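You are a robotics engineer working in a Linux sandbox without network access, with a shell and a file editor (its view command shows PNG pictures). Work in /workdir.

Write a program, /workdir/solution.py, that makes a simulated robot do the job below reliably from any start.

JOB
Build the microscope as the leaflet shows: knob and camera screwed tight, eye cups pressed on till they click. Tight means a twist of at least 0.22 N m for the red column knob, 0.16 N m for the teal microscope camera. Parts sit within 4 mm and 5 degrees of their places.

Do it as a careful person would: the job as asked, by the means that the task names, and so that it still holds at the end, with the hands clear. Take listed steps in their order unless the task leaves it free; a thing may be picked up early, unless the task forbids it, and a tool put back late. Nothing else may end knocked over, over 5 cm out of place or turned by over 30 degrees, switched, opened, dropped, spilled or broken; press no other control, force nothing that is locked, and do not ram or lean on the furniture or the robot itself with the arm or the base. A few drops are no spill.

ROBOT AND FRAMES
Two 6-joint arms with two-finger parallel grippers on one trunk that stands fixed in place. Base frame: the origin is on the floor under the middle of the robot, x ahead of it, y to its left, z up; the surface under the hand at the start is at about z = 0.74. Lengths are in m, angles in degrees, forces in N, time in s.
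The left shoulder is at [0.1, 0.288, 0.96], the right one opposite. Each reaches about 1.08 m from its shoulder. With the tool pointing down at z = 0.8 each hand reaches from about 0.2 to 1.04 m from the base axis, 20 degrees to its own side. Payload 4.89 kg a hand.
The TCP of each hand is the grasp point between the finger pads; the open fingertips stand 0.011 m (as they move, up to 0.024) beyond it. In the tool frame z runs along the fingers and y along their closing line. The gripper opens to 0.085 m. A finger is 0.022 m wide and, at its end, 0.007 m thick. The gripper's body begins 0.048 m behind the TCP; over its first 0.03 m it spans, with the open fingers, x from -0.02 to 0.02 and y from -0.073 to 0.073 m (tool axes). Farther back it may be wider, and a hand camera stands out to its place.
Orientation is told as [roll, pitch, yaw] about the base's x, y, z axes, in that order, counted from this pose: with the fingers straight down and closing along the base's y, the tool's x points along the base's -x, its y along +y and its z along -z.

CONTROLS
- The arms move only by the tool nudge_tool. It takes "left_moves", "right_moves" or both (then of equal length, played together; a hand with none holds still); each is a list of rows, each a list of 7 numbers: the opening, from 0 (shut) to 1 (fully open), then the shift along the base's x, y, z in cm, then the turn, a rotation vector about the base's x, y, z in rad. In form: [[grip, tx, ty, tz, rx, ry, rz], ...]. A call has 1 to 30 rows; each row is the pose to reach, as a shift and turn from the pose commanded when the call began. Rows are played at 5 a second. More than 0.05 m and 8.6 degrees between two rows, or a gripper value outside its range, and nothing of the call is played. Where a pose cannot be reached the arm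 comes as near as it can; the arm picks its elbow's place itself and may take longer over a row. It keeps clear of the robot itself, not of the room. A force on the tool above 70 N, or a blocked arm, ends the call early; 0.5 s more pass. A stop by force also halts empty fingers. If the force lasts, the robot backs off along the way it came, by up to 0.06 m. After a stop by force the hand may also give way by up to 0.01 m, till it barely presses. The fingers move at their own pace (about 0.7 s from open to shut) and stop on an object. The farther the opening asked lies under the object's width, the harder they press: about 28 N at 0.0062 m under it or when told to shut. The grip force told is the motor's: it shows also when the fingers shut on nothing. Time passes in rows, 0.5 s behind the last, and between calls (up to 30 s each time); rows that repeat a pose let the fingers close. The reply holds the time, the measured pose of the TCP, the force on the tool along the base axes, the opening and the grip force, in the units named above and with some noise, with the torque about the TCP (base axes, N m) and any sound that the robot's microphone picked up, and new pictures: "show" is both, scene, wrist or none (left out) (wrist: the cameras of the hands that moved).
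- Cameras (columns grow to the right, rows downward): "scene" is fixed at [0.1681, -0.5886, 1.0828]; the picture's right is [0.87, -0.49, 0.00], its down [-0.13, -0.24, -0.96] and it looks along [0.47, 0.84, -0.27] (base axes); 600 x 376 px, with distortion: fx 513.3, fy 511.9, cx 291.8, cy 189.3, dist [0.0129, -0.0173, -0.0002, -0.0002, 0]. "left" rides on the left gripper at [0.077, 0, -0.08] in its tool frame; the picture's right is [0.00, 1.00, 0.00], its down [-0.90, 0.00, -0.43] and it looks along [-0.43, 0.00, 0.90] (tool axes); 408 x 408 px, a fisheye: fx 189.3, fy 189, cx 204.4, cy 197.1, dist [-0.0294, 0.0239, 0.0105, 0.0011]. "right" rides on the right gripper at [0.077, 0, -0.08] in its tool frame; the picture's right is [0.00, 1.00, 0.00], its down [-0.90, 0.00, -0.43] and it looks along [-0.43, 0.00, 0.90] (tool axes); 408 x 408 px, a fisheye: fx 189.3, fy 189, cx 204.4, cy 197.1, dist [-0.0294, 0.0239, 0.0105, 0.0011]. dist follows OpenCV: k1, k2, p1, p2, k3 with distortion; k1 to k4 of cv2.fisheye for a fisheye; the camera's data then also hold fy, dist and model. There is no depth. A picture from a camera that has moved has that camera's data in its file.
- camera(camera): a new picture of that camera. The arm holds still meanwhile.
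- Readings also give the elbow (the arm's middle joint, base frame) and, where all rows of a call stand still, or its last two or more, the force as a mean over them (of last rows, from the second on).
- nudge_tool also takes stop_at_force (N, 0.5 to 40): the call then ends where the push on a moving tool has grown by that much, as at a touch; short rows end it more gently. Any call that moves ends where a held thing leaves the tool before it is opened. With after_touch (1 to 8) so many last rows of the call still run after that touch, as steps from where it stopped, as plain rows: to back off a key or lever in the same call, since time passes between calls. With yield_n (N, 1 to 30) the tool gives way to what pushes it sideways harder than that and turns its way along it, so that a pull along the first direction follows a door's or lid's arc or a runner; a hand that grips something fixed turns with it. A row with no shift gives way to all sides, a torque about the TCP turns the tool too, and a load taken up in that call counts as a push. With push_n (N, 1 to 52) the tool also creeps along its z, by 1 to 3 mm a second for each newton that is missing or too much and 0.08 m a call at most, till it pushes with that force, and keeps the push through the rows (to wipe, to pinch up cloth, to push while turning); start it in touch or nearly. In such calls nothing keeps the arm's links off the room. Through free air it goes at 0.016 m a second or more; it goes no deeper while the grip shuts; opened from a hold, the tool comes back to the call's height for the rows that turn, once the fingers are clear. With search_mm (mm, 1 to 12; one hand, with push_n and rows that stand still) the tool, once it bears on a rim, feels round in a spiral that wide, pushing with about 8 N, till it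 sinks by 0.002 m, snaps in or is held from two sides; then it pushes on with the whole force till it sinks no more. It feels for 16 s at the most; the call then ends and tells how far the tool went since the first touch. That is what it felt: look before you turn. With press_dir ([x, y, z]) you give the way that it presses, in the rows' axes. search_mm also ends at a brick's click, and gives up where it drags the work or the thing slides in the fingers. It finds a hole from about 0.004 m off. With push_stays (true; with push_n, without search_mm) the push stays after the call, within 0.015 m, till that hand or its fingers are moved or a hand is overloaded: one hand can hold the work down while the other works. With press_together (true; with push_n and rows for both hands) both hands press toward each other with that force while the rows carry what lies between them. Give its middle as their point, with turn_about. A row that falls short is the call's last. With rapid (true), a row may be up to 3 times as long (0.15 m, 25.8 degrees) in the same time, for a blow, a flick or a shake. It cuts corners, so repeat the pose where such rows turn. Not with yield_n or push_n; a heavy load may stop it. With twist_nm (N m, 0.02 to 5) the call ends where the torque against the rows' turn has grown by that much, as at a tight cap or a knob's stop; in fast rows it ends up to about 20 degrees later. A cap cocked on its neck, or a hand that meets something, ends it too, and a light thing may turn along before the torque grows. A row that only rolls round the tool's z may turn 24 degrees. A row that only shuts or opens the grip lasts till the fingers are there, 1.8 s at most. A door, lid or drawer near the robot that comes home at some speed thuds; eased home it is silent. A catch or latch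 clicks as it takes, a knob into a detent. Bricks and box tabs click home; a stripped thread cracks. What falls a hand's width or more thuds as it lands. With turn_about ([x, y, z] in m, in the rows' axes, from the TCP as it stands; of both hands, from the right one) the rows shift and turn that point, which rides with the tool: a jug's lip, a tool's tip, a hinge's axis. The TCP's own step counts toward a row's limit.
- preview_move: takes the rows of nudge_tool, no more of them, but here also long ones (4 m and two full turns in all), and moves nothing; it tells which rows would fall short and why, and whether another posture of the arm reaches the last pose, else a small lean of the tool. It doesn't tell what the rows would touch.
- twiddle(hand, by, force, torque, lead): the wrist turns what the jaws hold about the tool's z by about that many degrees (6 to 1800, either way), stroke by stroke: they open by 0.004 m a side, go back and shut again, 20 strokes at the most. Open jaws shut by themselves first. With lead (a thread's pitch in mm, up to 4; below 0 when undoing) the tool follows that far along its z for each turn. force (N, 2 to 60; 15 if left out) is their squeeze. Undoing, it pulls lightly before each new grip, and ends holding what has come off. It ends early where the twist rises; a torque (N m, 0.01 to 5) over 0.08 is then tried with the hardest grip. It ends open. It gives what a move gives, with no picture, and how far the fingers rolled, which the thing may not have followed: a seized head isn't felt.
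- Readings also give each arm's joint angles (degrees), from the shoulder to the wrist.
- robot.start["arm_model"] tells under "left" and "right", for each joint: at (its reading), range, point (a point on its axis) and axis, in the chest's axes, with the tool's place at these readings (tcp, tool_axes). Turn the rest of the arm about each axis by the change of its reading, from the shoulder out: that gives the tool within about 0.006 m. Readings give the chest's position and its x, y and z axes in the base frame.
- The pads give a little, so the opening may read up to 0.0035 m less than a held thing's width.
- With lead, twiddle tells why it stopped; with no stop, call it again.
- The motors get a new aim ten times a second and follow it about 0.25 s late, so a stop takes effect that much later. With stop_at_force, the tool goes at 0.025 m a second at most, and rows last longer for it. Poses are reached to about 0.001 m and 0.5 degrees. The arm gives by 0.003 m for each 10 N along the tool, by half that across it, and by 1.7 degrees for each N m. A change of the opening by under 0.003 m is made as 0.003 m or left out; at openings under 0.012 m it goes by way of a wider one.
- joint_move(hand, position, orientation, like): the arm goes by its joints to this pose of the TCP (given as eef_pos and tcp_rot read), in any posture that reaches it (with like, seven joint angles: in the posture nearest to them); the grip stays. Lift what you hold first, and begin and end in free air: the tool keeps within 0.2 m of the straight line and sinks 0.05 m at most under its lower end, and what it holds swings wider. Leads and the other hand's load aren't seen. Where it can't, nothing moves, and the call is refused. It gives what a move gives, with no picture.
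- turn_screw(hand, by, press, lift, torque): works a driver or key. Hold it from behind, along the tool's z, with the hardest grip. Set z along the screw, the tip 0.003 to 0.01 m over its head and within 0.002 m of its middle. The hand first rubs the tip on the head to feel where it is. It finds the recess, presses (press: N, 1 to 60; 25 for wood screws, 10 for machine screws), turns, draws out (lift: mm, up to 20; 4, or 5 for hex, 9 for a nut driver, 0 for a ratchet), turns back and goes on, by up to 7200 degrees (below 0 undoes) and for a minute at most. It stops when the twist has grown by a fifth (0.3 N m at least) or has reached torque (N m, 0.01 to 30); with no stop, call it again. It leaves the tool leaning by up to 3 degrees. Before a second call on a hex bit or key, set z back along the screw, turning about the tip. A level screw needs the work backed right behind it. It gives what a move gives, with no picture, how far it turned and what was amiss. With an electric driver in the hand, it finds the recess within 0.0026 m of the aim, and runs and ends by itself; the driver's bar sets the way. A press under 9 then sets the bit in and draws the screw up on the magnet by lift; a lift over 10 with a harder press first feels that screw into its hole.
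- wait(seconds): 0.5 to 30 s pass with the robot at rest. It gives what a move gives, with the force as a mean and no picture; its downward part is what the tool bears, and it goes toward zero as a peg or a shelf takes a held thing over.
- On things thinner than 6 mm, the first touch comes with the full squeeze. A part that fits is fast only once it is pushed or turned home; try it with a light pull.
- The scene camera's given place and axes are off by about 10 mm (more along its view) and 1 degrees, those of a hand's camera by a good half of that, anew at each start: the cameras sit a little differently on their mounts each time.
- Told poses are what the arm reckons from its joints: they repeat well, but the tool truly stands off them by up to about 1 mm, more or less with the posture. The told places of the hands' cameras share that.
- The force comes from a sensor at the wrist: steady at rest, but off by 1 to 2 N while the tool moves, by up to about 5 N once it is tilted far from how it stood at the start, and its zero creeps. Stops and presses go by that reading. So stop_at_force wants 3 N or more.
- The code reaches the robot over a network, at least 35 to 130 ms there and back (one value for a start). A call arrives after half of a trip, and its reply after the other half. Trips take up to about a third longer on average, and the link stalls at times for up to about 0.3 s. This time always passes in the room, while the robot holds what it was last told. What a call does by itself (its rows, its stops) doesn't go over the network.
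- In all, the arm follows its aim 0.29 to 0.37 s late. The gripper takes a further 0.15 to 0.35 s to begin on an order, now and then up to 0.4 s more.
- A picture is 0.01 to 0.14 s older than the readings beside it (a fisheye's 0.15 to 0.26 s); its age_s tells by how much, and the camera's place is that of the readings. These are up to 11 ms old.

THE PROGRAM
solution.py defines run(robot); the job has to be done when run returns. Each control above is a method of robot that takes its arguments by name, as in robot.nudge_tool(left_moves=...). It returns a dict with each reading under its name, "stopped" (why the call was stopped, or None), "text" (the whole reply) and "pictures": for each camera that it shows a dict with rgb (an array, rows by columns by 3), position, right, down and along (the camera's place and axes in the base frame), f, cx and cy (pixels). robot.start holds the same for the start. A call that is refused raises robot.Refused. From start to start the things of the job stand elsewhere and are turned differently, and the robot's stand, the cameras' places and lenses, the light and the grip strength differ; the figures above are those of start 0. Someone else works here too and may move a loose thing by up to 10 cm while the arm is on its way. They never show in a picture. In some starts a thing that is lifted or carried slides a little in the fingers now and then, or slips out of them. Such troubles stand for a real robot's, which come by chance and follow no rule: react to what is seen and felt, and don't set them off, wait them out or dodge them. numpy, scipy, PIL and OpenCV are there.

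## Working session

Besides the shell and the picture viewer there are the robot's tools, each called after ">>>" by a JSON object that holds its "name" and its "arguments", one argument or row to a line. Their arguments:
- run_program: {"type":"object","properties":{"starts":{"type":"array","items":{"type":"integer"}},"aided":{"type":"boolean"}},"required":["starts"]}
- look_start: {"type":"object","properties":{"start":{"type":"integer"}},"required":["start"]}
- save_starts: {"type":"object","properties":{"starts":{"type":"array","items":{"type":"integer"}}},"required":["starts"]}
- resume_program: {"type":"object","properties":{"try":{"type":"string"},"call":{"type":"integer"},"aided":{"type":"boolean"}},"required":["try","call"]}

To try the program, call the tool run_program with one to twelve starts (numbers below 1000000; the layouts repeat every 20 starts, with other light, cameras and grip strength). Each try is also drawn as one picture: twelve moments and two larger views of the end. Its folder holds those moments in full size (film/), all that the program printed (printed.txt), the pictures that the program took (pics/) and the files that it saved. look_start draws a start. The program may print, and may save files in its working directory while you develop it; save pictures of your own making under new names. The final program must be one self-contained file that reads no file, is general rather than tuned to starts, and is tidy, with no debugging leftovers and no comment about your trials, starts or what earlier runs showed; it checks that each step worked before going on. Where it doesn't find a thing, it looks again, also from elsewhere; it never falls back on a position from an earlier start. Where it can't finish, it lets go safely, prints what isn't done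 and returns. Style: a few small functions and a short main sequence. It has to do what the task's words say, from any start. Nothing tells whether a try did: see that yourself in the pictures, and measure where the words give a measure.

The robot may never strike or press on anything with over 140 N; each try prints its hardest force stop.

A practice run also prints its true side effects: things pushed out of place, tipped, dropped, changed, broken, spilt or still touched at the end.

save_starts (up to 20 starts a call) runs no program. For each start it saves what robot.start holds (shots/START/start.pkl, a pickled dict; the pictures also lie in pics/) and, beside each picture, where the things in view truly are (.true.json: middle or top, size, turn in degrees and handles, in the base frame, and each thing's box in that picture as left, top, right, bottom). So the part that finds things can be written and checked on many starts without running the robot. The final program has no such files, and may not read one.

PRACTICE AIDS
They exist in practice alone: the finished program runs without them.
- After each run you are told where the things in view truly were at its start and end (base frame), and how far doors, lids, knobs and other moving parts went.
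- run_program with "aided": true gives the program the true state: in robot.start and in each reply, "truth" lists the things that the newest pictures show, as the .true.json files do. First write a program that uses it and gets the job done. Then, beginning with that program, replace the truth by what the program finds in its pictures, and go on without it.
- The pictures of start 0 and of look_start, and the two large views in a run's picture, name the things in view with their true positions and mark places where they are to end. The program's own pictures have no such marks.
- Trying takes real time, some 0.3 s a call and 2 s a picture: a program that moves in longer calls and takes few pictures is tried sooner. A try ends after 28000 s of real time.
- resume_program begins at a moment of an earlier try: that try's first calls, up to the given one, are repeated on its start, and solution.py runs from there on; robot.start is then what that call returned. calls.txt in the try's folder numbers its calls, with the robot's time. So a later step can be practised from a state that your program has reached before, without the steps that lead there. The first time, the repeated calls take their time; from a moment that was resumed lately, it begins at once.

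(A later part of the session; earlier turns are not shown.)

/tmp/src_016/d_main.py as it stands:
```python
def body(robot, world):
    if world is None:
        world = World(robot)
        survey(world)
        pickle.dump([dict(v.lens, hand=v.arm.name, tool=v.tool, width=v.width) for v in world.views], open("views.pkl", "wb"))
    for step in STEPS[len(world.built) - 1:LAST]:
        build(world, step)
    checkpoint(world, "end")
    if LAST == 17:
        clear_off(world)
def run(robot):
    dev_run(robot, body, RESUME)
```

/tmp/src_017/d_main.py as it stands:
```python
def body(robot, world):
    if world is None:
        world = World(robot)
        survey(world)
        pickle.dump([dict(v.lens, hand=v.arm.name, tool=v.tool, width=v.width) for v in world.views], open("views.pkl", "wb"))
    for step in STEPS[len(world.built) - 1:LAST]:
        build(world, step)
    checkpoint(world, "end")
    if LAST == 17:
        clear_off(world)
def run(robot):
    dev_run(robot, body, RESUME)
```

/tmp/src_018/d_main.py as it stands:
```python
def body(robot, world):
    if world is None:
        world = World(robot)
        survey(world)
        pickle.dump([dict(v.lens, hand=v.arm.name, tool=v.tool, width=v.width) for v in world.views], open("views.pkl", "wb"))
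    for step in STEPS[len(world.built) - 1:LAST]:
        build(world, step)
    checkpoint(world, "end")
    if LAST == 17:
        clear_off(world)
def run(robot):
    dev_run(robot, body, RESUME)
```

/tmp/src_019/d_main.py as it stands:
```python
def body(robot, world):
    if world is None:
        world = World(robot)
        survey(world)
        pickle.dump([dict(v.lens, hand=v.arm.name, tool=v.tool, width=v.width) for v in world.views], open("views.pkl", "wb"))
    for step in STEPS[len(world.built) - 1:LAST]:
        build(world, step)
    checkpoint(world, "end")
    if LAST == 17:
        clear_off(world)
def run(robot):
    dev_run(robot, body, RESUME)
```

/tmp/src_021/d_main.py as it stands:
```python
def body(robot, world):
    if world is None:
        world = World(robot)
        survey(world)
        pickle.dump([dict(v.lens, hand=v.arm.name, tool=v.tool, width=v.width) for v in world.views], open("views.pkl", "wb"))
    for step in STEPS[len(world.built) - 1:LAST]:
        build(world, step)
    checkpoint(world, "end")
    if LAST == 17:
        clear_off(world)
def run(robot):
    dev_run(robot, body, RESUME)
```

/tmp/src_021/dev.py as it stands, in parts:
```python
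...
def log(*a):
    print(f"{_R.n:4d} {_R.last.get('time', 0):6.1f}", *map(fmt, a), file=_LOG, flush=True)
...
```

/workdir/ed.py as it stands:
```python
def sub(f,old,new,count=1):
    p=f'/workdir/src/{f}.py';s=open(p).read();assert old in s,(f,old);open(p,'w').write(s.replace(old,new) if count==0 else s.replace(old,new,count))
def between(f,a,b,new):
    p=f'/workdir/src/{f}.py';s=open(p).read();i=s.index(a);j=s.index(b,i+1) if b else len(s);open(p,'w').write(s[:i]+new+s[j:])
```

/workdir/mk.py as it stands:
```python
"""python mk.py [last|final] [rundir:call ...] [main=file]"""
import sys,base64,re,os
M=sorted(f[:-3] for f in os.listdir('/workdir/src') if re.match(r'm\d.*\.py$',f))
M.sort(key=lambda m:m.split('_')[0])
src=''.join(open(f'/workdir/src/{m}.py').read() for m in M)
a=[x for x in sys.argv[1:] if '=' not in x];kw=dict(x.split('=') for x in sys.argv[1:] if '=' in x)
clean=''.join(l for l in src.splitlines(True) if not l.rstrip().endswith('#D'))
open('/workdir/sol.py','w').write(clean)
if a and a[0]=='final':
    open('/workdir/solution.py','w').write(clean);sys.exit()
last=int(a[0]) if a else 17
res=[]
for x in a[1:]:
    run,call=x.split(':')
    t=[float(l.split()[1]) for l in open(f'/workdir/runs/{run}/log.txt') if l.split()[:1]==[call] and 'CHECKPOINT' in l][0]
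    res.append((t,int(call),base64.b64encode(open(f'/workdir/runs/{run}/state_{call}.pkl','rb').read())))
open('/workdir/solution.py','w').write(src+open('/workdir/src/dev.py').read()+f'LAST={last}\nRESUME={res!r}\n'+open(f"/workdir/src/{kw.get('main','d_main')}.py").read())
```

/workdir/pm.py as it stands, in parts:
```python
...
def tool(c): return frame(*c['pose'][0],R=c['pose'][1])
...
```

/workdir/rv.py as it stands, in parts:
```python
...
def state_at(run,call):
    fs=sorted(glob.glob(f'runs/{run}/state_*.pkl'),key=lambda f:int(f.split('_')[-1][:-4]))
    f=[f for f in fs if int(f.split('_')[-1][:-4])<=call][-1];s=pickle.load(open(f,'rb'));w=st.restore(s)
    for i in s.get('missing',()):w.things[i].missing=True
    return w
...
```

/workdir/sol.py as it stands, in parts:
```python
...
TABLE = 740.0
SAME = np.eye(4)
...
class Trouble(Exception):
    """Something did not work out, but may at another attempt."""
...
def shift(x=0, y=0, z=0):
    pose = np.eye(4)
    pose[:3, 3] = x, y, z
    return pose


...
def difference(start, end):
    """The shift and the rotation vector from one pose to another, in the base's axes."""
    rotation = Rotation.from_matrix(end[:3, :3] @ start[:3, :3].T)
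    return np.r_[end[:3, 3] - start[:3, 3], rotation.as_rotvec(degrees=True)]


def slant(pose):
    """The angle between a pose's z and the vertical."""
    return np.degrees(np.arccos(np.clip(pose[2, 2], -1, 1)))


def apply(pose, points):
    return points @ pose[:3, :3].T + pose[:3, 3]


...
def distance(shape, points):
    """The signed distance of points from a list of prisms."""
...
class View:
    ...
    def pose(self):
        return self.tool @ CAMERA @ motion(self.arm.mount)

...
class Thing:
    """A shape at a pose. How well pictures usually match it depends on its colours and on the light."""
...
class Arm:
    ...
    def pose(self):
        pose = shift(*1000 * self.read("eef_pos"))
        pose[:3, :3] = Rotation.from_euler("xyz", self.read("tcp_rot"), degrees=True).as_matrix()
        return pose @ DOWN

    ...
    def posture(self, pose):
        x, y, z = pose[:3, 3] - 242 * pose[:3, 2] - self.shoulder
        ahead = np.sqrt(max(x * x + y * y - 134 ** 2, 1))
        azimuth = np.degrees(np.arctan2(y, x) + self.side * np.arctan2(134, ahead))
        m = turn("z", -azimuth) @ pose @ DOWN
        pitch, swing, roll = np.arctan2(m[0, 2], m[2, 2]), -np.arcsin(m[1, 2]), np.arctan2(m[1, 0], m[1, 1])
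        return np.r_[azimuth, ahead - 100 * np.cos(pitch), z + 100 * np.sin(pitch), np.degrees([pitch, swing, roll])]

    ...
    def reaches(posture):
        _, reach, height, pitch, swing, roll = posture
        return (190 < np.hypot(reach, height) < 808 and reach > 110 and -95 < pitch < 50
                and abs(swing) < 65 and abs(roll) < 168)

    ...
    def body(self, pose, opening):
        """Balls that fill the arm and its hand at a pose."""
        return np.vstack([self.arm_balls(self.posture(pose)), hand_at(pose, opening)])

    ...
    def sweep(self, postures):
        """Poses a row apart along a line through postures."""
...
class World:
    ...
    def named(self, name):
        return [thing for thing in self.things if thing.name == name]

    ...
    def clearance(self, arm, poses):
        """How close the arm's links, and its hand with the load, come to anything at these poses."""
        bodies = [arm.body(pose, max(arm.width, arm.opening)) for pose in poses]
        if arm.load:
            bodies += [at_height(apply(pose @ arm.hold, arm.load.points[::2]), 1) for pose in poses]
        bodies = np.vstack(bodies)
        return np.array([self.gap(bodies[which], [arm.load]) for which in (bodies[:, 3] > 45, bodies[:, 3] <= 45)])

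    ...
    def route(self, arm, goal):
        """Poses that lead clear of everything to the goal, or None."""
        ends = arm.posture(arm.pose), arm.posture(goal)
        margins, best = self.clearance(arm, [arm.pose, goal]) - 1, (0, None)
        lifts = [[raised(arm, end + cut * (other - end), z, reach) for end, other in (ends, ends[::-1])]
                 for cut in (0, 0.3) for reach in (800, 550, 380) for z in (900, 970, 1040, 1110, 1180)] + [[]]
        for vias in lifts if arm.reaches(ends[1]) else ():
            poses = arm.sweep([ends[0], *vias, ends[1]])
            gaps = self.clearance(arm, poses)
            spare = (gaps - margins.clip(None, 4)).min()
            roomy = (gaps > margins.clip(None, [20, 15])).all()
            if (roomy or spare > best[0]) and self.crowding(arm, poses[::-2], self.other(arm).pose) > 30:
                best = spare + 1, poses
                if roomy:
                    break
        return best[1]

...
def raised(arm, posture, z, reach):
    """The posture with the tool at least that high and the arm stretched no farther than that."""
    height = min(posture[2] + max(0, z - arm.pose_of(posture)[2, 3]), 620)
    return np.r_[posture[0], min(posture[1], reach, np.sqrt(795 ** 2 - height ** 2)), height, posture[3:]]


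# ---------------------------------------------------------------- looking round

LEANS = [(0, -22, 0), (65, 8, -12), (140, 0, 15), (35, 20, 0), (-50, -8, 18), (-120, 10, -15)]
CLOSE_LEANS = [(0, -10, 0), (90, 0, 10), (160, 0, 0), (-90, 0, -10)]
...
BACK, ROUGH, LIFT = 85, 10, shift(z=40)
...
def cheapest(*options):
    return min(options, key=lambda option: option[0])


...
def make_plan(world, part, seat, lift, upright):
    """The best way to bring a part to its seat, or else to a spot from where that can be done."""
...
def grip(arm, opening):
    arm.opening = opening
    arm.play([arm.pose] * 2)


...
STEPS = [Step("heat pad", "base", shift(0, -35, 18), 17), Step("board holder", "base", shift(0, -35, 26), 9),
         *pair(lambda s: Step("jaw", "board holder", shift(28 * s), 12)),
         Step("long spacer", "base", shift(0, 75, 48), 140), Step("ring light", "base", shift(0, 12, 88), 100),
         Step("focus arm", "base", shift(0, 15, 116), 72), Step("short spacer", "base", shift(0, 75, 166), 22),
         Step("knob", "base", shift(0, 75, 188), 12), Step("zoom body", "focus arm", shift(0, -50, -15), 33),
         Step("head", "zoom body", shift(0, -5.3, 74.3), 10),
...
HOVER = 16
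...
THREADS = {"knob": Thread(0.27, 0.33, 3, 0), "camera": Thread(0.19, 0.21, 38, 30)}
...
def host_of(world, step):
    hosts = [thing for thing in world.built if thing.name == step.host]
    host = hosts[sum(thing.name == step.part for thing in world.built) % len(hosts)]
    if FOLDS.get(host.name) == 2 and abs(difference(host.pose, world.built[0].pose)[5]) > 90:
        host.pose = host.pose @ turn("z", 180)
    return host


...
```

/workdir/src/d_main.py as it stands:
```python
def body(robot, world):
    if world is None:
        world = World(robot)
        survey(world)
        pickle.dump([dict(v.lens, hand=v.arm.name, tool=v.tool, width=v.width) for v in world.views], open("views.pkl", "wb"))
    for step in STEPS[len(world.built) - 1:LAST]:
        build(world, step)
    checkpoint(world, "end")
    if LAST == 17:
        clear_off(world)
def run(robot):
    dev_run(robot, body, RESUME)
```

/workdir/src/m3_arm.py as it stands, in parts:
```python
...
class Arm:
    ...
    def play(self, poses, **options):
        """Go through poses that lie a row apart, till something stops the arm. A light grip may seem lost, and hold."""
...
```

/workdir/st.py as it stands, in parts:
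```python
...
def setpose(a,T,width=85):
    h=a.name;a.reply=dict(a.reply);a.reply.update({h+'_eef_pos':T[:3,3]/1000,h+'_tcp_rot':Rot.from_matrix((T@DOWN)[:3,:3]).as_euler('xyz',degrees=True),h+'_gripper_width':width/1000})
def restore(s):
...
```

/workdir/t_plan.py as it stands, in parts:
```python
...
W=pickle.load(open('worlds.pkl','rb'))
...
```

```bash
cd /workdir; export OMP_NUM_THREADS=1 OPENBLAS_NUM_THREADS=1; cat t_plan.py | head -20; cat > t_route.py <<'E'
import st,pickle,time,sys
from sol import *
from t_plan import W,host_of
for n in map(int,sys.argv[1:]):
    w=st.restore(W[n]);out=[];t=time.time()
    for step in STEPS:
        k=step.part;T=host_of(w,step).pose@step.seat
        c=[p for p in w.named(k) if p not in w.built]
        if not c:
            p=Thing(k,T);w.things.append(p);w.built.append(p);continue
        for i in range(4):
            for planner in make_plan,plan_clearing,plan_hooking:
                pl=cheapest(*(planner(w,p,T,step.depth+HOVER,k in THREADS) for p in c))
                if pl.arm:break
            if not pl.arm:out.append(k+' ####');p=c[0];break
            p=pl.part;a=pl.arm
            if planner is not make_plan:out.append(k+' '+planner.__name__)
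            if pl.grasp.width:
                a.opening=pl.grasp.ajar;st.setpose(a,a.berth,a.opening)
                if not w.route(a,pl.source@pl.grasp.tool@shift(z=-BACK)):out.append(k+' NOWAY-in')
                st.setpose(a,LIFT@pl.source@pl.grasp.tool,pl.grasp.width);a.opening=0;a.load=p;a.hold=inv(pl.grasp.tool)
                goal=(LIFT@pl.target if pl.ferry else pl.target@shift(z=step.depth+HOVER))@pl.grasp.tool
                r=w.route(a,goal)
                if not r:out.append(k+' NOWAY')
                else:
                    P=np.array([apply(inv(w.bench)@x@a.hold,p.points.mean(0)) for x in r]);x0=apply(inv(w.bench)@pl.source,p.points.mean(0))[0]
                    if P[:,0].min()<min(x0-5,50):out.append(f'{k} x{x0:.0f}>{P[:,0].min():.0f}')
                    if P[:,2].max()>max(P[-1,2],100)+110:out.append(f'{k} z{P[:,2].max():.0f}/{P[-1,2]:.0f}')
                a.load=None;st.setpose(a,a.berth)
            if not pl.ferry:break
            p.pose=pl.target
        p.pose=T;w.built.append(p)
    print(n,' | '.join(out),round(time.time()-t),flush=True)
E
(python t_route.py 0 1 2 3 4 5 6 7 8 9 > /tmp/r1 &) ; python t_route.py 10 11 12 13 14 15 16 17 18 19 > /tmp/r2; sleep 20; cat /tmp/r1 /tmp/r2
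```

```text
import st,pickle,time,sys
from sol import *
W=pickle.load(open('worlds.pkl','rb'))
def host_of(w,step):
    hosts=[t for t in w.built if t.name==step.host];return hosts[sum(t.name==step.part for t in w.built)%len(hosts)]
if __name__=='__main__':
  for n in map(int,sys.argv[1:]):
    w=st.restore(W[n]);out=[];t=time.time()
    for step in STEPS:
        k=step.part;T=host_of(w,step).pose@step.seat
        c=[p for p in w.named(k) if p not in w.built]
        if not c:
            p=Thing(k,T);w.things.append(p);w.built.append(p);continue
        o=k[:5];show=0
        for i in range(3):
            pl=cheapest(*(make_plan(w,p,T,step.depth+HOVER,k in THREADS) for p in c));show|=pl.cost>(6 if 'long' in k else 2.9)
            o+=f' {"F"*pl.ferry}{pl.arm.name[0]}{pl.cost:.1f}/{pl.grasp.tilt}/{pl.grasp.width:.0f}' if pl.arm else ' ####'
            p=pl.part or c[0]
            if not pl.ferry:break
            p.pose=pl.target
0 ring light #### 34
1  15
2 heat pad z281/55 36
3  17
4 heat pad z281/55 16
5 heat pad z281/55 20
6 heat pad z211/55 20
7  18
8 heat pad z211/55 | board holder NOWAY-in 24
9  15
10 heat pad z281/55 16
11 heat pad z280/55 18
12 board holder z283/57 12
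13  19
14  23
15 heat pad z281/55 18
16 heat pad z280/55 18
17 heat pad z281/55 26
18 heat pad z281/55 | eyepiece x354>45 | eyepiece x366>47 | eye cup x435>44 15
19 heat pad plan_hooking | heat pad plan_hooking | heat pad plan_clearing 38
```

```bash
cd /workdir; export OMP_NUM_THREADS=1 OPENBLAS_NUM_THREADS=1; cat > t.py <<'E'
import st,rv
from sol import *
from t_plan import W
w=st.restore(W[8]);a=w.arms[0];step=STEPS[1];p=w.named('board holder')[0]
q=w.named('heat pad')[0];q.pose=w.built[0].pose@STEPS[0].seat;w.built.append(q)
pl=make_plan(w,p,w.built[0].pose@step.seat,step.depth+HOVER,False);a.opening=pl.grasp.ajar
goal=pl.source@pl.grasp.tool@shift(z=-BACK)
ends=a.posture(a.pose),a.posture(goal);print(ends,w.clearance(a,[a.pose]),w.clearance(a,[goal]))
def who(P):
    B=a.body(P,85);return min(((D:=distance(t.shape,apply(inv(t.pose),B[:,:3]))-B[:,3]).min().round(1),t.name,int(D.argmin()),B[D.argmin()].round().tolist()) for t in w.things+w.room)
for k in (0,0.3):
  for reach in (800,380):
    for z in (900,1040):
        e2=[ends[0]+k*(ends[1]-ends[0]),ends[1]+k*(ends[0]-ends[1])]
        poses=a.sweep([ends[0],*[raised(a,e,z,reach) for e in e2],ends[1]])
        g=np.array([w.clearance(a,[P]) for P in poses]);print(k,reach,z,g.min(0),g.argmin(0),len(g),who(poses[g.min(1).argmin()]))
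E
python t.py
```

```text
(array([  0., 270., 440.,   0.,  -0.,   0.]), array([ 20.76, 434.2 ,  94.18, -12.84,  15.47,  49.49])) [30. 30.] [11.83 30.  ]
0 800 900 [-3.79 30.  ] [11  0] 14 (np.float64(-3.8), 'walls', 8, [189.0, 469.0, 1362.0, 54.0])
0 800 1040 [-4.15 30.  ] [13  0] 17 (np.float64(-4.2), 'walls', 9, [186.0, 468.0, 1352.0, 54.0])
0 380 900 [-4.04 30.  ] [12  0] 14 (np.float64(-4.0), 'walls', 8, [187.0, 468.0, 1363.0, 54.0])
0 380 1040 [-4.16 30.  ] [11  0] 17 (np.float64(-4.2), 'walls', 11, [180.0, 465.0, 1341.0, 54.0])
0.3 800 900 [ 1.82 30.  ] [11  0] 13 (np.float64(1.8), 'walls', 8, [198.0, 468.0, 1359.0, 54.0])
0.3 800 1040 [-0.25 30.  ] [12  0] 14 (np.float64(-0.2), 'walls', 8, [195.0, 468.0, 1360.0, 54.0])
0.3 380 900 [ 1.56 30.  ] [11  0] 13 (np.float64(1.6), 'walls', 8, [197.0, 468.0, 1359.0, 54.0])
0.3 380 1040 [-0.39 30.  ] [12  0] 14 (np.float64(-0.4), 'walls', 8, [194.0, 468.0, 1360.0, 54.0])
```

```bash
cd /workdir; export OMP_NUM_THREADS=1 OPENBLAS_NUM_THREADS=1; python - <<'E'
from ed import *
f='m4_world'
between(f,'        lifts = [[raised(arm, end + cut','            poses = arm.sweep','''        for vias in detours(arm, ends) if arm.reaches(ends[1]) else ():
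''')
sub(f,'''

# ---------------------------------------------------------------- looking round''','''

def detours(arm, ends):
    """Postures to pass through between two others: above the two at first, then anywhere round about."""
    for reach, z in itertools.product((800, 550, 380), (900, 970, 1040, 1110, 1180)):
        yield [raised(arm, end, z, reach) for end in ends]
    yield []
    rng = np.random.default_rng(0)
    for z in np.linspace(880, 1150, 50):
        vias = [raised(arm, end + rng.uniform(0, 0.5) * (other - end) + rng.normal(0, [8, 70, 0, 0, 0, 0]), z, 800)
                for end, other in (ends, ends[::-1])]
        if all(map(arm.reaches, vias)):
            yield vias


# ---------------------------------------------------------------- looking round''')
E
python mk.py 17; (python t_route.py 0 1 2 3 4 5 6 7 8 9 > /tmp/r1 &) ; python t_route.py 10 11 12 13 14 15 16 17 18 19 > /tmp/r2; sleep 25; cat /tmp/r1 /tmp/r2
cat > t.py <<'E'
import st,rv,time
from sol import *
w=rv.state_at('021_start208',55);a=w.arms[0]
p=a.load
st.setpose(a,LIFT@p.pose@inv(a.hold),39.2);a.opening=0
step=STEPS[1];seat=w.built[0].pose@step.seat
goal=seat@shift(z=step.depth+HOVER)@inv(a.hold)
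t=time.time();r=w.route(a,goal);print(len(r),w.clearance(a,r),time.time()-t)
E
python t.py
```

```text
0 ring light #### 30
1  13
2 heat pad z281/55 33
3  15
4 heat pad z281/55 15
5 heat pad z281/55 19
6 heat pad z211/55 17
7  17
8 heat pad z211/55 23
9  15
10 heat pad z281/55 14
11 heat pad z280/55 16
12 board holder z283/57 11
13  18
14  22
15 heat pad z281/55 16
16 heat pad z280/55 17
17 heat pad z281/55 23
18 heat pad z281/55 | eyepiece x354>45 | eyepiece x366>47 | eye cup x435>44 13
19 heat pad plan_hooking | heat pad plan_hooking | heat pad plan_clearing 37
14 [30.   16.46] 0.38054704666137695
```

```bash
cd /workdir; for d in runs/01[0-9]* runs/02*; do awk -v d=$d '/gripped/{t=$2;n=$1} /left the tool/ && /STOPPED/{r=$0; sub(/.*in row /,"",r); sub(/ .*/,"",r)} /TROUBLE.*slipped/{printf "%s dt=%.1f dn=%d row=%s %s %s\n", d,$2-t,$1-n,r,$5,$6}' $d/log.txt; done 2>/dev/null | column -c 200; cat t_sl.py | head -20
```

```text
import st,sys
from sol import *
ims=[]
for arg in sys.argv[1:]:
    run,n=arg.split(':');S=st.snaps(run);s=[s for s in S if s['n']==int(n)][-1]
    w,a,v=st.at(s);p=a.load
    g,src=s['state']['grasps'][w.arms.index(a)];nominal=a.pose@inv(g[1]);fitted=a.pose@a.hold
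    c=apply(nominal,p.points.mean(0));size=2.4*norm(p.points-p.points.mean(0),axis=1).max()+10
    p.pose=nominal;ims.append(st.crop(v,c,size,400,[p]))
    p.pose=fitted;ims.append(st.crop(v,c,size,400,[p]))
st.sheet(ims,4)bash: column: command not found
```

```bash
cd /workdir; for d in runs/01[0-9]* runs/02*; do awk -v d=${d#runs/} '/gripped/{t=$2;n=$1} /left the tool/ && /STOPPED/{r=$0; sub(/.*in row /,"",r); sub(/ .*/,"",r)} /TROUBLE.*slipped/{printf "%s dt=%.1f dn=%d row=%s %s|", d,$2-t,$1-n,r,$5}' $d/log.txt; done 2>/dev/null
```

```text
014_start102 dt=1.3 dn=1 row=4 ring|014_start102 dt=3.1 dn=2 row=5 knob|014_start102 dt=3.1 dn=2 row=4 zoom|016_start102 dt=2.7 dn=2 row=3 heat|016_start102 dt=3.6 dn=2 row=7 knob|016_start114 dt=1.4 dn=1 row=4 jaw|016_start114 dt=3.2 dn=2 row=5 focus|016_start115 dt=1.8 dn=1 row=4 head|016_start117 dt=1.5 dn=1 row=4 zoom|016_start117 dt=1.5 dn=1 row=4 zoom|016_start117 dt=2.5 dn=2 row=2 eye|017_start116 dt=24.1 dn=2 row=4 eyepiece|018_start203 dt=3.9 dn=2 row=8 knob|018_start203 dt=3.5 dn=2 row=6 zoom|018_start216 dt=3.1 dn=2 row=5 focus|021_start211 dt=3.2 dn=2 row=4 heat|021_start211 dt=3.8 dn=2 row=8 jaw|021_start211 dt=3.4 dn=2 row=5 eyepiece|021_start211 dt=4.6 dn=2 row=12 camera|021_start218 dt=1.3 dn=1 row=4 eye|
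```

```bash
cd /workdir; export OMP_NUM_THREADS=1 OPENBLAS_NUM_THREADS=1; cat > src/d_inject.py <<'E'
_aim, _rng, _done = aim, None, set()
def aim(world, arm, host, seat, depth):
    global _rng
    _rng = _rng or np.random.default_rng(int(abs(world.built[0].pose[0, 3] * 1000)))
    if len(world.built) not in _done:
        _done.add(len(world.built))
        if _rng.uniform() < 0.6:
            poses = world.route(arm, host.pose @ seat @ shift(z=depth + HOVER) @ inv(arm.hold)) or []
            row = int(_rng.integers(4, 14))
            arm.play(poses[:row])
            part, arm.load = arm.load, None
            where = arm.pose @ arm.hold
            part.pose, part.missing = shift(*where[:2, 3], TABLE), True
            grip(arm, min(85, arm.width + 16))
            log("DROPPED", part.name, row, len(poses), "rel base", difference(SAME, inv(world.built[0].pose) @ where)[:3], "slant", slant(where))
            raise Trouble("dropped")
    return _aim(world, arm, host, seat, depth)
exec(open) if False else None
E
sed -i '$d' src/d_inject.py; cat src/d_main.py >> src/d_inject.py; python mk.py 17 main=d_inject
```

```text
(no output)
```

>>> {"name": "run_program", "arguments": {
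  "starts": [301,303,309,312,313,318]
}}

```text
start 301: the program ran to its end; ended at 2358 s after 840 calls; force stops 0; side effects: none; picture: runs/022_start301/film.png
truly, at the start (base frame, m): microscope base middle [0.653, 0.303, 0.84], turned -85.0 degrees; white heat pad middle [0.76, 0.15, 0.744], turned -164.0 degrees; blue board holder middle [0.502, 0.549, 0.746], turned -159.0 degrees; beige jaw middle [0.469, 0.654, 0.752], turned -5.0 degrees; beige jaw middle [0.497, 0.394, 0.752], turned -90.0 degrees; long spacer middle [0.482, 0.331, 0.76], turned 155.0 degrees; ring light middle [0.652, 0.626, 0.754], turned 7.0 degrees; focus arm middle [0.695, 0.48, 0.765], turned -88.0 degrees; short spacer middle [0.49, -0.063, 0.751], turned 22.0 degrees; zoom body middle [0.629, 0.132, 0.782], turned -117.0 degrees; binocular head middle [0.704, 0.006, 0.77], turned -33.0 degrees; eyepiece middle [0.781, -0.113, 0.764], turned -41.0 degrees; eyepiece middle [0.669, -0.129, 0.764], turned -107.0 degrees; camera adapter middle [0.54, 0.164, 0.761], turned 47.0 degrees; red column knob middle [0.543, 0.061, 0.748], turned -75.0 degrees; rubber eye cup middle [0.589, -0.123, 0.747], turned -129.0 degrees
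truly, at the end (base frame, m): microscope base middle [0.653, 0.303, 0.84], turned -85.0 degrees; white heat pad middle [0.619, 0.3, 0.762], turned 95.0 degrees; blue board holder middle [0.618, 0.3, 0.772], turned 95.0 degrees; beige jaw middle [0.62, 0.273, 0.778], turned -84.0 degrees; long spacer middle [0.728, 0.309, 0.808], turned 95.0 degrees; ring light middle [0.665, 0.304, 0.841], turned -85.0 degrees; focus arm middle [0.668, 0.305, 0.88], turned -85.0 degrees; short spacer middle [0.728, 0.309, 0.917], turned 95.0 degrees; zoom body middle [0.619, 0.3, 0.882], turned 95.0 degrees; binocular head middle [0.612, 0.299, 0.944], turned -85.0 degrees; eyepiece middle [0.579, 0.328, 0.97], turned 95.0 degrees; eyepiece middle [0.584, 0.266, 0.97], turned -63.0 degrees; camera adapter middle [0.636, 0.302, 0.968], turned 87.0 degrees; red column knob middle [0.728, 0.309, 0.936], turned 133.0 degrees; rubber eye cup middle [0.566, 0.327, 0.991], turned -97.0 degrees; rubber eye cup middle [0.571, 0.265, 0.992], turned -136.0 degrees
board holder: dropped
jaw: dropped
long spacer: dropped
knob: dropped
knob: something is not as it was
head: dropped
head: the hand did not get hold of the head
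head: the hand did not get hold of the head
head: the hand did not get hold of the head
head: the hand did not get hold of the head
head: the hand did not get hold of the head
eyepiece: dropped
eyepiece: dropped
eye cup: dropped
eye cup: dropped
adapter: dropped
calls 840 cpu 553 MB 420

start 303: the program ran to its end; ended at 385 s after 121 calls; force stops 0; side effects: none; picture: runs/022_start303/film.png
truly, at the start (base frame, m): microscope base middle [0.647, 0.294, 0.84], turned -85.0 degrees; white heat pad middle [0.609, 0.113, 0.744], turned 4.0 degrees; blue board holder middle [0.464, 0.22, 0.746], turned 96.0 degrees; beige jaw middle [0.577, 0.507, 0.752], turned 107.0 degrees; beige jaw middle [0.504, 0.573, 0.752], turned -154.0 degrees; long spacer middle [0.479, 0.066, 0.76], turned 12.0 degrees; ring light middle [0.669, 0.614, 0.754], turned -69.0 degrees; focus arm middle [0.73, 0.473, 0.765], turned -85.0 degrees; short spacer middle [0.565, -0.07, 0.751], turned -142.0 degrees; zoom body middle [0.471, 0.421, 0.782], turned 14.0 degrees; binocular head middle [0.881, -0.058, 0.77], turned -179.0 degrees; eyepiece middle [0.757, 0.125, 0.764], turned -158.0 degrees; eyepiece middle [0.759, -0.021, 0.764], turned -67.0 degrees; camera adapter middle [0.797, 0.037, 0.761], turned 131.0 degrees; red column knob middle [0.537, -0.143, 0.748], turned -97.0 degrees; rubber eye cup middle [0.461, -0.068, 0.747], turned 86.0 degrees
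truly, at the end (base frame, m): microscope base middle [0.647, 0.294, 0.84], turned -85.0 degrees; white heat pad middle [0.613, 0.29, 0.762], turned -85.0 degrees; blue board holder middle [0.612, 0.291, 0.772], turned 95.0 degrees; beige jaw middle [0.577, 0.507, 0.752], turned 107.0 degrees; beige jaw middle [0.504, 0.573, 0.752], turned -154.0 degrees; long spacer middle [0.479, 0.066, 0.76], turned 12.0 degrees; ring light middle [0.669, 0.614, 0.754], turned -69.0 degrees; focus arm middle [0.73, 0.473, 0.765], turned -85.0 degrees; short spacer middle [0.565, -0.07, 0.751], turned -142.0 degrees; zoom body middle [0.471, 0.421, 0.782], turned 14.0 degrees; binocular head middle [0.881, -0.058, 0.77], turned -179.0 degrees; eyepiece middle [0.757, 0.125, 0.764], turned -158.0 degrees; eyepiece middle [0.759, -0.021, 0.764], turned -67.0 degrees; camera adapter middle [0.797, 0.037, 0.761], turned 131.0 degrees; red column knob middle [0.537, -0.143, 0.748], turned -97.0 degrees; rubber eye cup middle [0.461, -0.068, 0.747], turned 86.0 degrees
board holder: dropped
call last):
  File "solution.py", line 1670, in dev_run
    body(_R, world)
    ~~~~^^^^^^^^^^^
  File "solution.py", line 1701, in body
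    build(world, step)
    ~~~~~^^^^^^^^^^^^^
  File "solution.py", line 1571, in build
    tidy(world, step, host_of(world, step).pose @ step.seat)
    ~~~~^^^^^^^^^^^^^^^^^^^^^^^^^^^^^^^^^^^^^^^^^^^^^^^^^^^^
  File "solution.py", line 1562, in tidy
    raise Defeat(f"the {thing.name} is not to be found")
<run_path>.Defeat: the board holder is not to be found

calls 121 cpu 172 MB 477

start 309: the program ran to its end; ended at 1348 s after 576 calls; force stops 0; side effects: ms zoom was dropped, not set down; ms holder was dropped, not set down; ms eyepiece0 was dropped, not set down; ms arm was dropped, not set down; picture: runs/022_start309/film.png
truly, at the start (base frame, m): microscope base middle [0.575, 0.242, 0.84], turned -90.0 degrees; white heat pad middle [0.499, 0.022, 0.744], turned -82.0 degrees; blue board holder middle [0.498, 0.448, 0.746], turned 2.0 degrees; beige jaw middle [0.4, 0.588, 0.752], turned -106.0 degrees; beige jaw middle [0.448, 0.514, 0.752], turned -91.0 degrees; long spacer middle [0.396, 0.1, 0.76], turned 127.0 degrees; ring light middle [0.705, 0.56, 0.754], turned -5.0 degrees; focus arm middle [0.677, 0.411, 0.765], turned -97.0 degrees; short spacer middle [0.655, 0.045, 0.751], turned 86.0 degrees; zoom body middle [0.739, 0.167, 0.782], turned 85.0 degrees; binocular head middle [0.724, -0.047, 0.77], turned -167.0 degrees; eyepiece middle [0.573, -0.174, 0.764], turned 178.0 degrees; eyepiece middle [0.458, -0.141, 0.764], turned -23.0 degrees; camera adapter middle [0.405, 0.028, 0.761], turned -72.0 degrees; red column knob middle [0.389, -0.066, 0.748], turned 33.0 degrees; rubber eye cup middle [0.57, 0.093, 0.747], turned -76.0 degrees
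truly, at the end (base frame, m): microscope base middle [0.575, 0.242, 0.84], turned -90.0 degrees; white heat pad middle [0.54, 0.243, 0.762], turned -90.0 degrees; blue board holder middle [0.54, 0.243, 0.772], turned -90.0 degrees; beige jaw middle [0.54, 0.215, 0.778], turned -91.0 degrees; long spacer middle [0.65, 0.242, 0.808], turned -90.0 degrees; ring light middle [0.587, 0.243, 0.841], turned -90.0 degrees; focus arm middle [0.59, 0.243, 0.88], turned -90.0 degrees; short spacer middle [0.65, 0.242, 0.917], turned 0.0 degrees; zoom body middle [0.54, 0.243, 0.882], turned -90.0 degrees; binocular head middle [0.533, 0.244, 0.944], turned -90.0 degrees; eyepiece middle [0.503, 0.275, 0.97], turned -113.0 degrees; eyepiece middle [0.503, 0.213, 0.97], turned 7.0 degrees; red column knob middle [0.65, 0.242, 0.936], turned 28.0 degrees; rubber eye cup middle [0.49, 0.213, 0.992], turned -78.0 degrees; rubber eye cup middle [0.49, 0.275, 0.991], turned 61.0 degrees; teal microscope camera middle [0.557, 0.244, 1.003], turned -92.0 degrees
board holder: dropped
focus arm: dropped
short spacer: dropped
knob: dropped
zoom body: dropped
eyepiece: dropped
eye cup: dropped
An eye cup was pressed on, but not heard to click.
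adapter: dropped
calls 576 cpu 169 MB 319

start 312: the program ran to its end; ended at 443 s after 155 calls; force stops 0; side effects: none; picture: runs/022_start312/film.png
truly, at the start (base frame, m): microscope base middle [0.794, -0.388, 0.84], turned 45.0 degrees; white heat pad middle [0.686, -0.568, 0.744], turned 41.0 degrees; blue board holder middle [0.754, -0.159, 0.746], turned -169.0 degrees; beige jaw middle [0.816, -0.062, 0.752], turned -131.0 degrees; beige jaw middle [0.901, -0.013, 0.752], turned 137.0 degrees; long spacer middle [0.496, -0.526, 0.76], turned 153.0 degrees; ring light middle [1.037, -0.193, 0.754], turned 78.0 degrees; focus arm middle [0.887, -0.252, 0.765], turned -135.0 degrees; short spacer middle [0.397, -0.475, 0.751], turned 43.0 degrees; zoom body middle [0.608, -0.53, 0.782], turned -141.0 degrees; binocular head middle [0.647, -0.735, 0.77], turned 166.0 degrees; eyepiece middle [0.67, -0.219, 0.764], turned 82.0 degrees; eyepiece middle [0.579, -0.369, 0.764], turned 15.0 degrees; camera adapter middle [0.504, -0.439, 0.761], turned -122.0 degrees; red column knob middle [0.618, -0.257, 0.748], turned 97.0 degrees; rubber eye cup middle [0.457, -0.592, 0.747], turned 0.0 degrees
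truly, at the end (base frame, m): microscope base middle [0.794, -0.388, 0.84], turned 45.0 degrees; white heat pad middle [0.819, -0.413, 0.762], turned 45.0 degrees; blue board holder middle [0.819, -0.413, 0.772], turned -136.0 degrees; beige jaw middle [0.838, -0.394, 0.778], turned -136.0 degrees; beige jaw middle [0.849, -0.194, 0.765], turned -45.0 degrees; long spacer middle [0.496, -0.526, 0.76], turned 153.0 degrees; ring light middle [1.037, -0.193, 0.754], turned 78.0 degrees; focus arm middle [0.887, -0.252, 0.765], turned -135.0 degrees; short spacer middle [0.397, -0.475, 0.751], turned 43.0 degrees; zoom body middle [0.608, -0.53, 0.782], turned -141.0 degrees; binocular head middle [0.647, -0.735, 0.77], turned 166.0 degrees; eyepiece middle [0.67, -0.219, 0.764], turned 82.0 degrees; eyepiece middle [0.579, -0.369, 0.764], turned 15.0 degrees; camera adapter middle [0.504, -0.439, 0.761], turned -122.0 degrees; red column knob middle [0.618, -0.257, 0.748], turned 97.0 degrees; rubber eye cup middle [0.457, -0.592, 0.747], turned 0.0 degrees
heat pad: dropped
jaw: dropped
t recent call last):
  File "solution.py", line 1670, in dev_run
    body(_R, world)
    ~~~~^^^^^^^^^^^
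  File "solution.py", line 1701, in body
    build(world, step)
    ~~~~~^^^^^^^^^^^^^
  File "solution.py", line 1571, in build
    tidy(world, step, host_of(world, step).pose @ step.seat)
    ~~~~^^^^^^^^^^^^^^^^^^^^^^^^^^^^^^^^^^^^^^^^^^^^^^^^^^^^
  File "solution.py", line 1562, in tidy
    raise Defeat(f"the {thing.name} is not to be found")
<run_path>.Defeat: the jaw is not to be found

calls 155 cpu 126 MB 421

start 313: the program ran to its end; ended at 1610 s after 674 calls; force stops 0; side effects: ms zoom was dropped, not set down; ms pad was dropped, not set down; ms eyepiece0 was dropped, not set down; ms arm was dropped, not set down; ms head was dropped, not set down; ms camera was dropped, not set down; picture: runs/022_start313/film.png
truly, at the start (base frame, m): microscope base middle [0.449, 0.257, 0.84], turned 93.0 degrees; white heat pad middle [0.534, 0.064, 0.744], turned -7.0 degrees; blue board holder middle [0.307, 0.429, 0.746], turned 69.0 degrees; beige jaw middle [0.281, 0.583, 0.752], turned 63.0 degrees; beige jaw middle [0.379, 0.544, 0.752], turned 23.0 degrees; long spacer middle [0.276, 0.197, 0.76], turned 108.0 degrees; ring light middle [0.505, 0.567, 0.754], turned -176.0 degrees; focus arm middle [0.48, 0.405, 0.765], turned -88.0 degrees; short spacer middle [0.244, -0.044, 0.751], turned 58.0 degrees; zoom body middle [0.32, 0.017, 0.782], turned -86.0 degrees; binocular head middle [0.612, -0.072, 0.77], turned 24.0 degrees; eyepiece middle [0.345, 0.093, 0.764], turned 38.0 degrees; eyepiece middle [0.516, -0.038, 0.764], turned -72.0 degrees; camera adapter middle [0.46, -0.174, 0.761], turned 24.0 degrees; red column knob middle [0.319, -0.19, 0.748], turned 92.0 degrees; rubber eye cup middle [0.219, 0.101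, 0.747], turned 87.0 degrees
truly, at the end (base frame, m): microscope base middle [0.449, 0.257, 0.84], turned 93.0 degrees; white heat pad middle [0.484, 0.259, 0.762], turned -86.0 degrees; blue board holder middle [0.484, 0.259, 0.772], turned -87.0 degrees; beige jaw middle [0.486, 0.232, 0.778], turned 93.0 degrees; long spacer middle [0.374, 0.252, 0.808], turned -176.0 degrees; ring light middle [0.437, 0.256, 0.842], turned 93.0 degrees; focus arm middle [0.434, 0.256, 0.881], turned 93.0 degrees; short spacer middle [0.373, 0.253, 0.917], turned -177.0 degrees; zoom body middle [0.484, 0.259, 0.883], turned -86.0 degrees; binocular head middle [0.49, 0.259, 0.945], turned 94.0 degrees; eyepiece middle [0.519, 0.292, 0.972], turned 74.0 degrees; eyepiece middle [0.522, 0.23, 0.972], turned -44.0 degrees; camera adapter middle [0.466, 0.258, 0.969], turned -179.0 degrees; red column knob middle [0.374, 0.252, 0.936], turned 49.0 degrees; rubber eye cup middle [0.531, 0.293, 0.993], turned 115.0 degrees; rubber eye cup middle [0.535, 0.231, 0.993], turned -47.0 degrees
heat pad: dropped
board holder: dropped
jaw: dropped
focus arm: dropped
knob: dropped
zoom body: dropped
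head: dropped
eyepiece: dropped
eye cup: dropped
adapter: dropped
camera: dropped
calls 674 cpu 264 MB 314

start 318: the program ran to its end; ended at 708 s after 241 calls; force stops 0; side effects: none; picture: runs/022_start318/film.png
truly, at the start (base frame, m): microscope base middle [0.484, 0.399, 0.84], turned -92.0 degrees; white heat pad middle [0.712, 0.206, 0.744], turned -92.0 degrees; blue board holder middle [0.445, 0.679, 0.746], turned -147.0 degrees; beige jaw middle [0.706, 0.469, 0.752], turned -94.0 degrees; beige jaw middle [0.424, 0.56, 0.752], turned -116.0 degrees; long spacer middle [0.477, 0.265, 0.76], turned 158.0 degrees; ring light middle [0.76, 0.743, 0.754], turned 57.0 degrees; focus arm middle [0.659, 0.596, 0.765], turned 80.0 degrees; short spacer middle [0.413, 0.066, 0.751], turned 169.0 degrees; zoom body middle [0.586, 0.213, 0.782], turned -18.0 degrees; binocular head middle [0.667, 0.076, 0.77], turned -88.0 degrees; eyepiece middle [0.698, 0.404, 0.764], turned 146.0 degrees; eyepiece middle [0.71, 0.304, 0.764], turned 9.0 degrees; camera adapter middle [0.835, 0.095, 0.761], turned -72.0 degrees; red column knob middle [0.544, 0.069, 0.748], turned -16.0 degrees; rubber eye cup middle [0.779, 0.035, 0.747], turned 57.0 degrees
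truly, at the end (base frame, m): microscope base middle [0.484, 0.399, 0.84], turned -92.0 degrees; white heat pad middle [0.449, 0.4, 0.762], turned 89.0 degrees; blue board holder middle [0.449, 0.4, 0.772], turned -92.0 degrees; beige jaw middle [0.45, 0.431, 0.783], turned 88.0 degrees; beige jaw middle [0.449, 0.372, 0.778], turned -92.0 degrees; long spacer middle [0.477, 0.265, 0.76], turned 158.0 degrees; ring light middle [0.76, 0.743, 0.754], turned 57.0 degrees; focus arm middle [0.659, 0.596, 0.765], turned 80.0 degrees; short spacer middle [0.413, 0.066, 0.751], turned 169.0 degrees; zoom body middle [0.586, 0.213, 0.782], turned -18.0 degrees; binocular head middle [0.667, 0.076, 0.77], turned -88.0 degrees; eyepiece middle [0.698, 0.404, 0.764], turned 146.0 degrees; eyepiece middle [0.71, 0.304, 0.764], turned 9.0 degrees; camera adapter middle [0.835, 0.095, 0.761], turned -72.0 degrees; red column knob middle [0.544, 0.069, 0.748], turned -16.0 degrees; rubber eye cup middle [0.779, 0.035, 0.747], turned 57.0 degrees
heat pad: dropped
board holder: dropped
jaw: dropped
jaw: dropped
t recent call last):
  File "solution.py", line 1670, in dev_run
    body(_R, world)
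    ~~~~^^^^^^^^^^^
  File "solution.py", line 1701, in body
    build(world, step)
    ~~~~~^^^^^^^^^^^^^
  File "solution.py", line 1571, in build
    tidy(world, step, host_of(world, step).pose @ step.seat)
    ~~~~^^^^^^^^^^^^^^^^^^^^^^^^^^^^^^^^^^^^^^^^^^^^^^^^^^^^
  File "solution.py", line 1562, in tidy
    raise Defeat(f"the {thing.name} is not to be found")
<run_path>.Defeat: the jaw is not to be found

calls 241 cpu 211 MB 432
```

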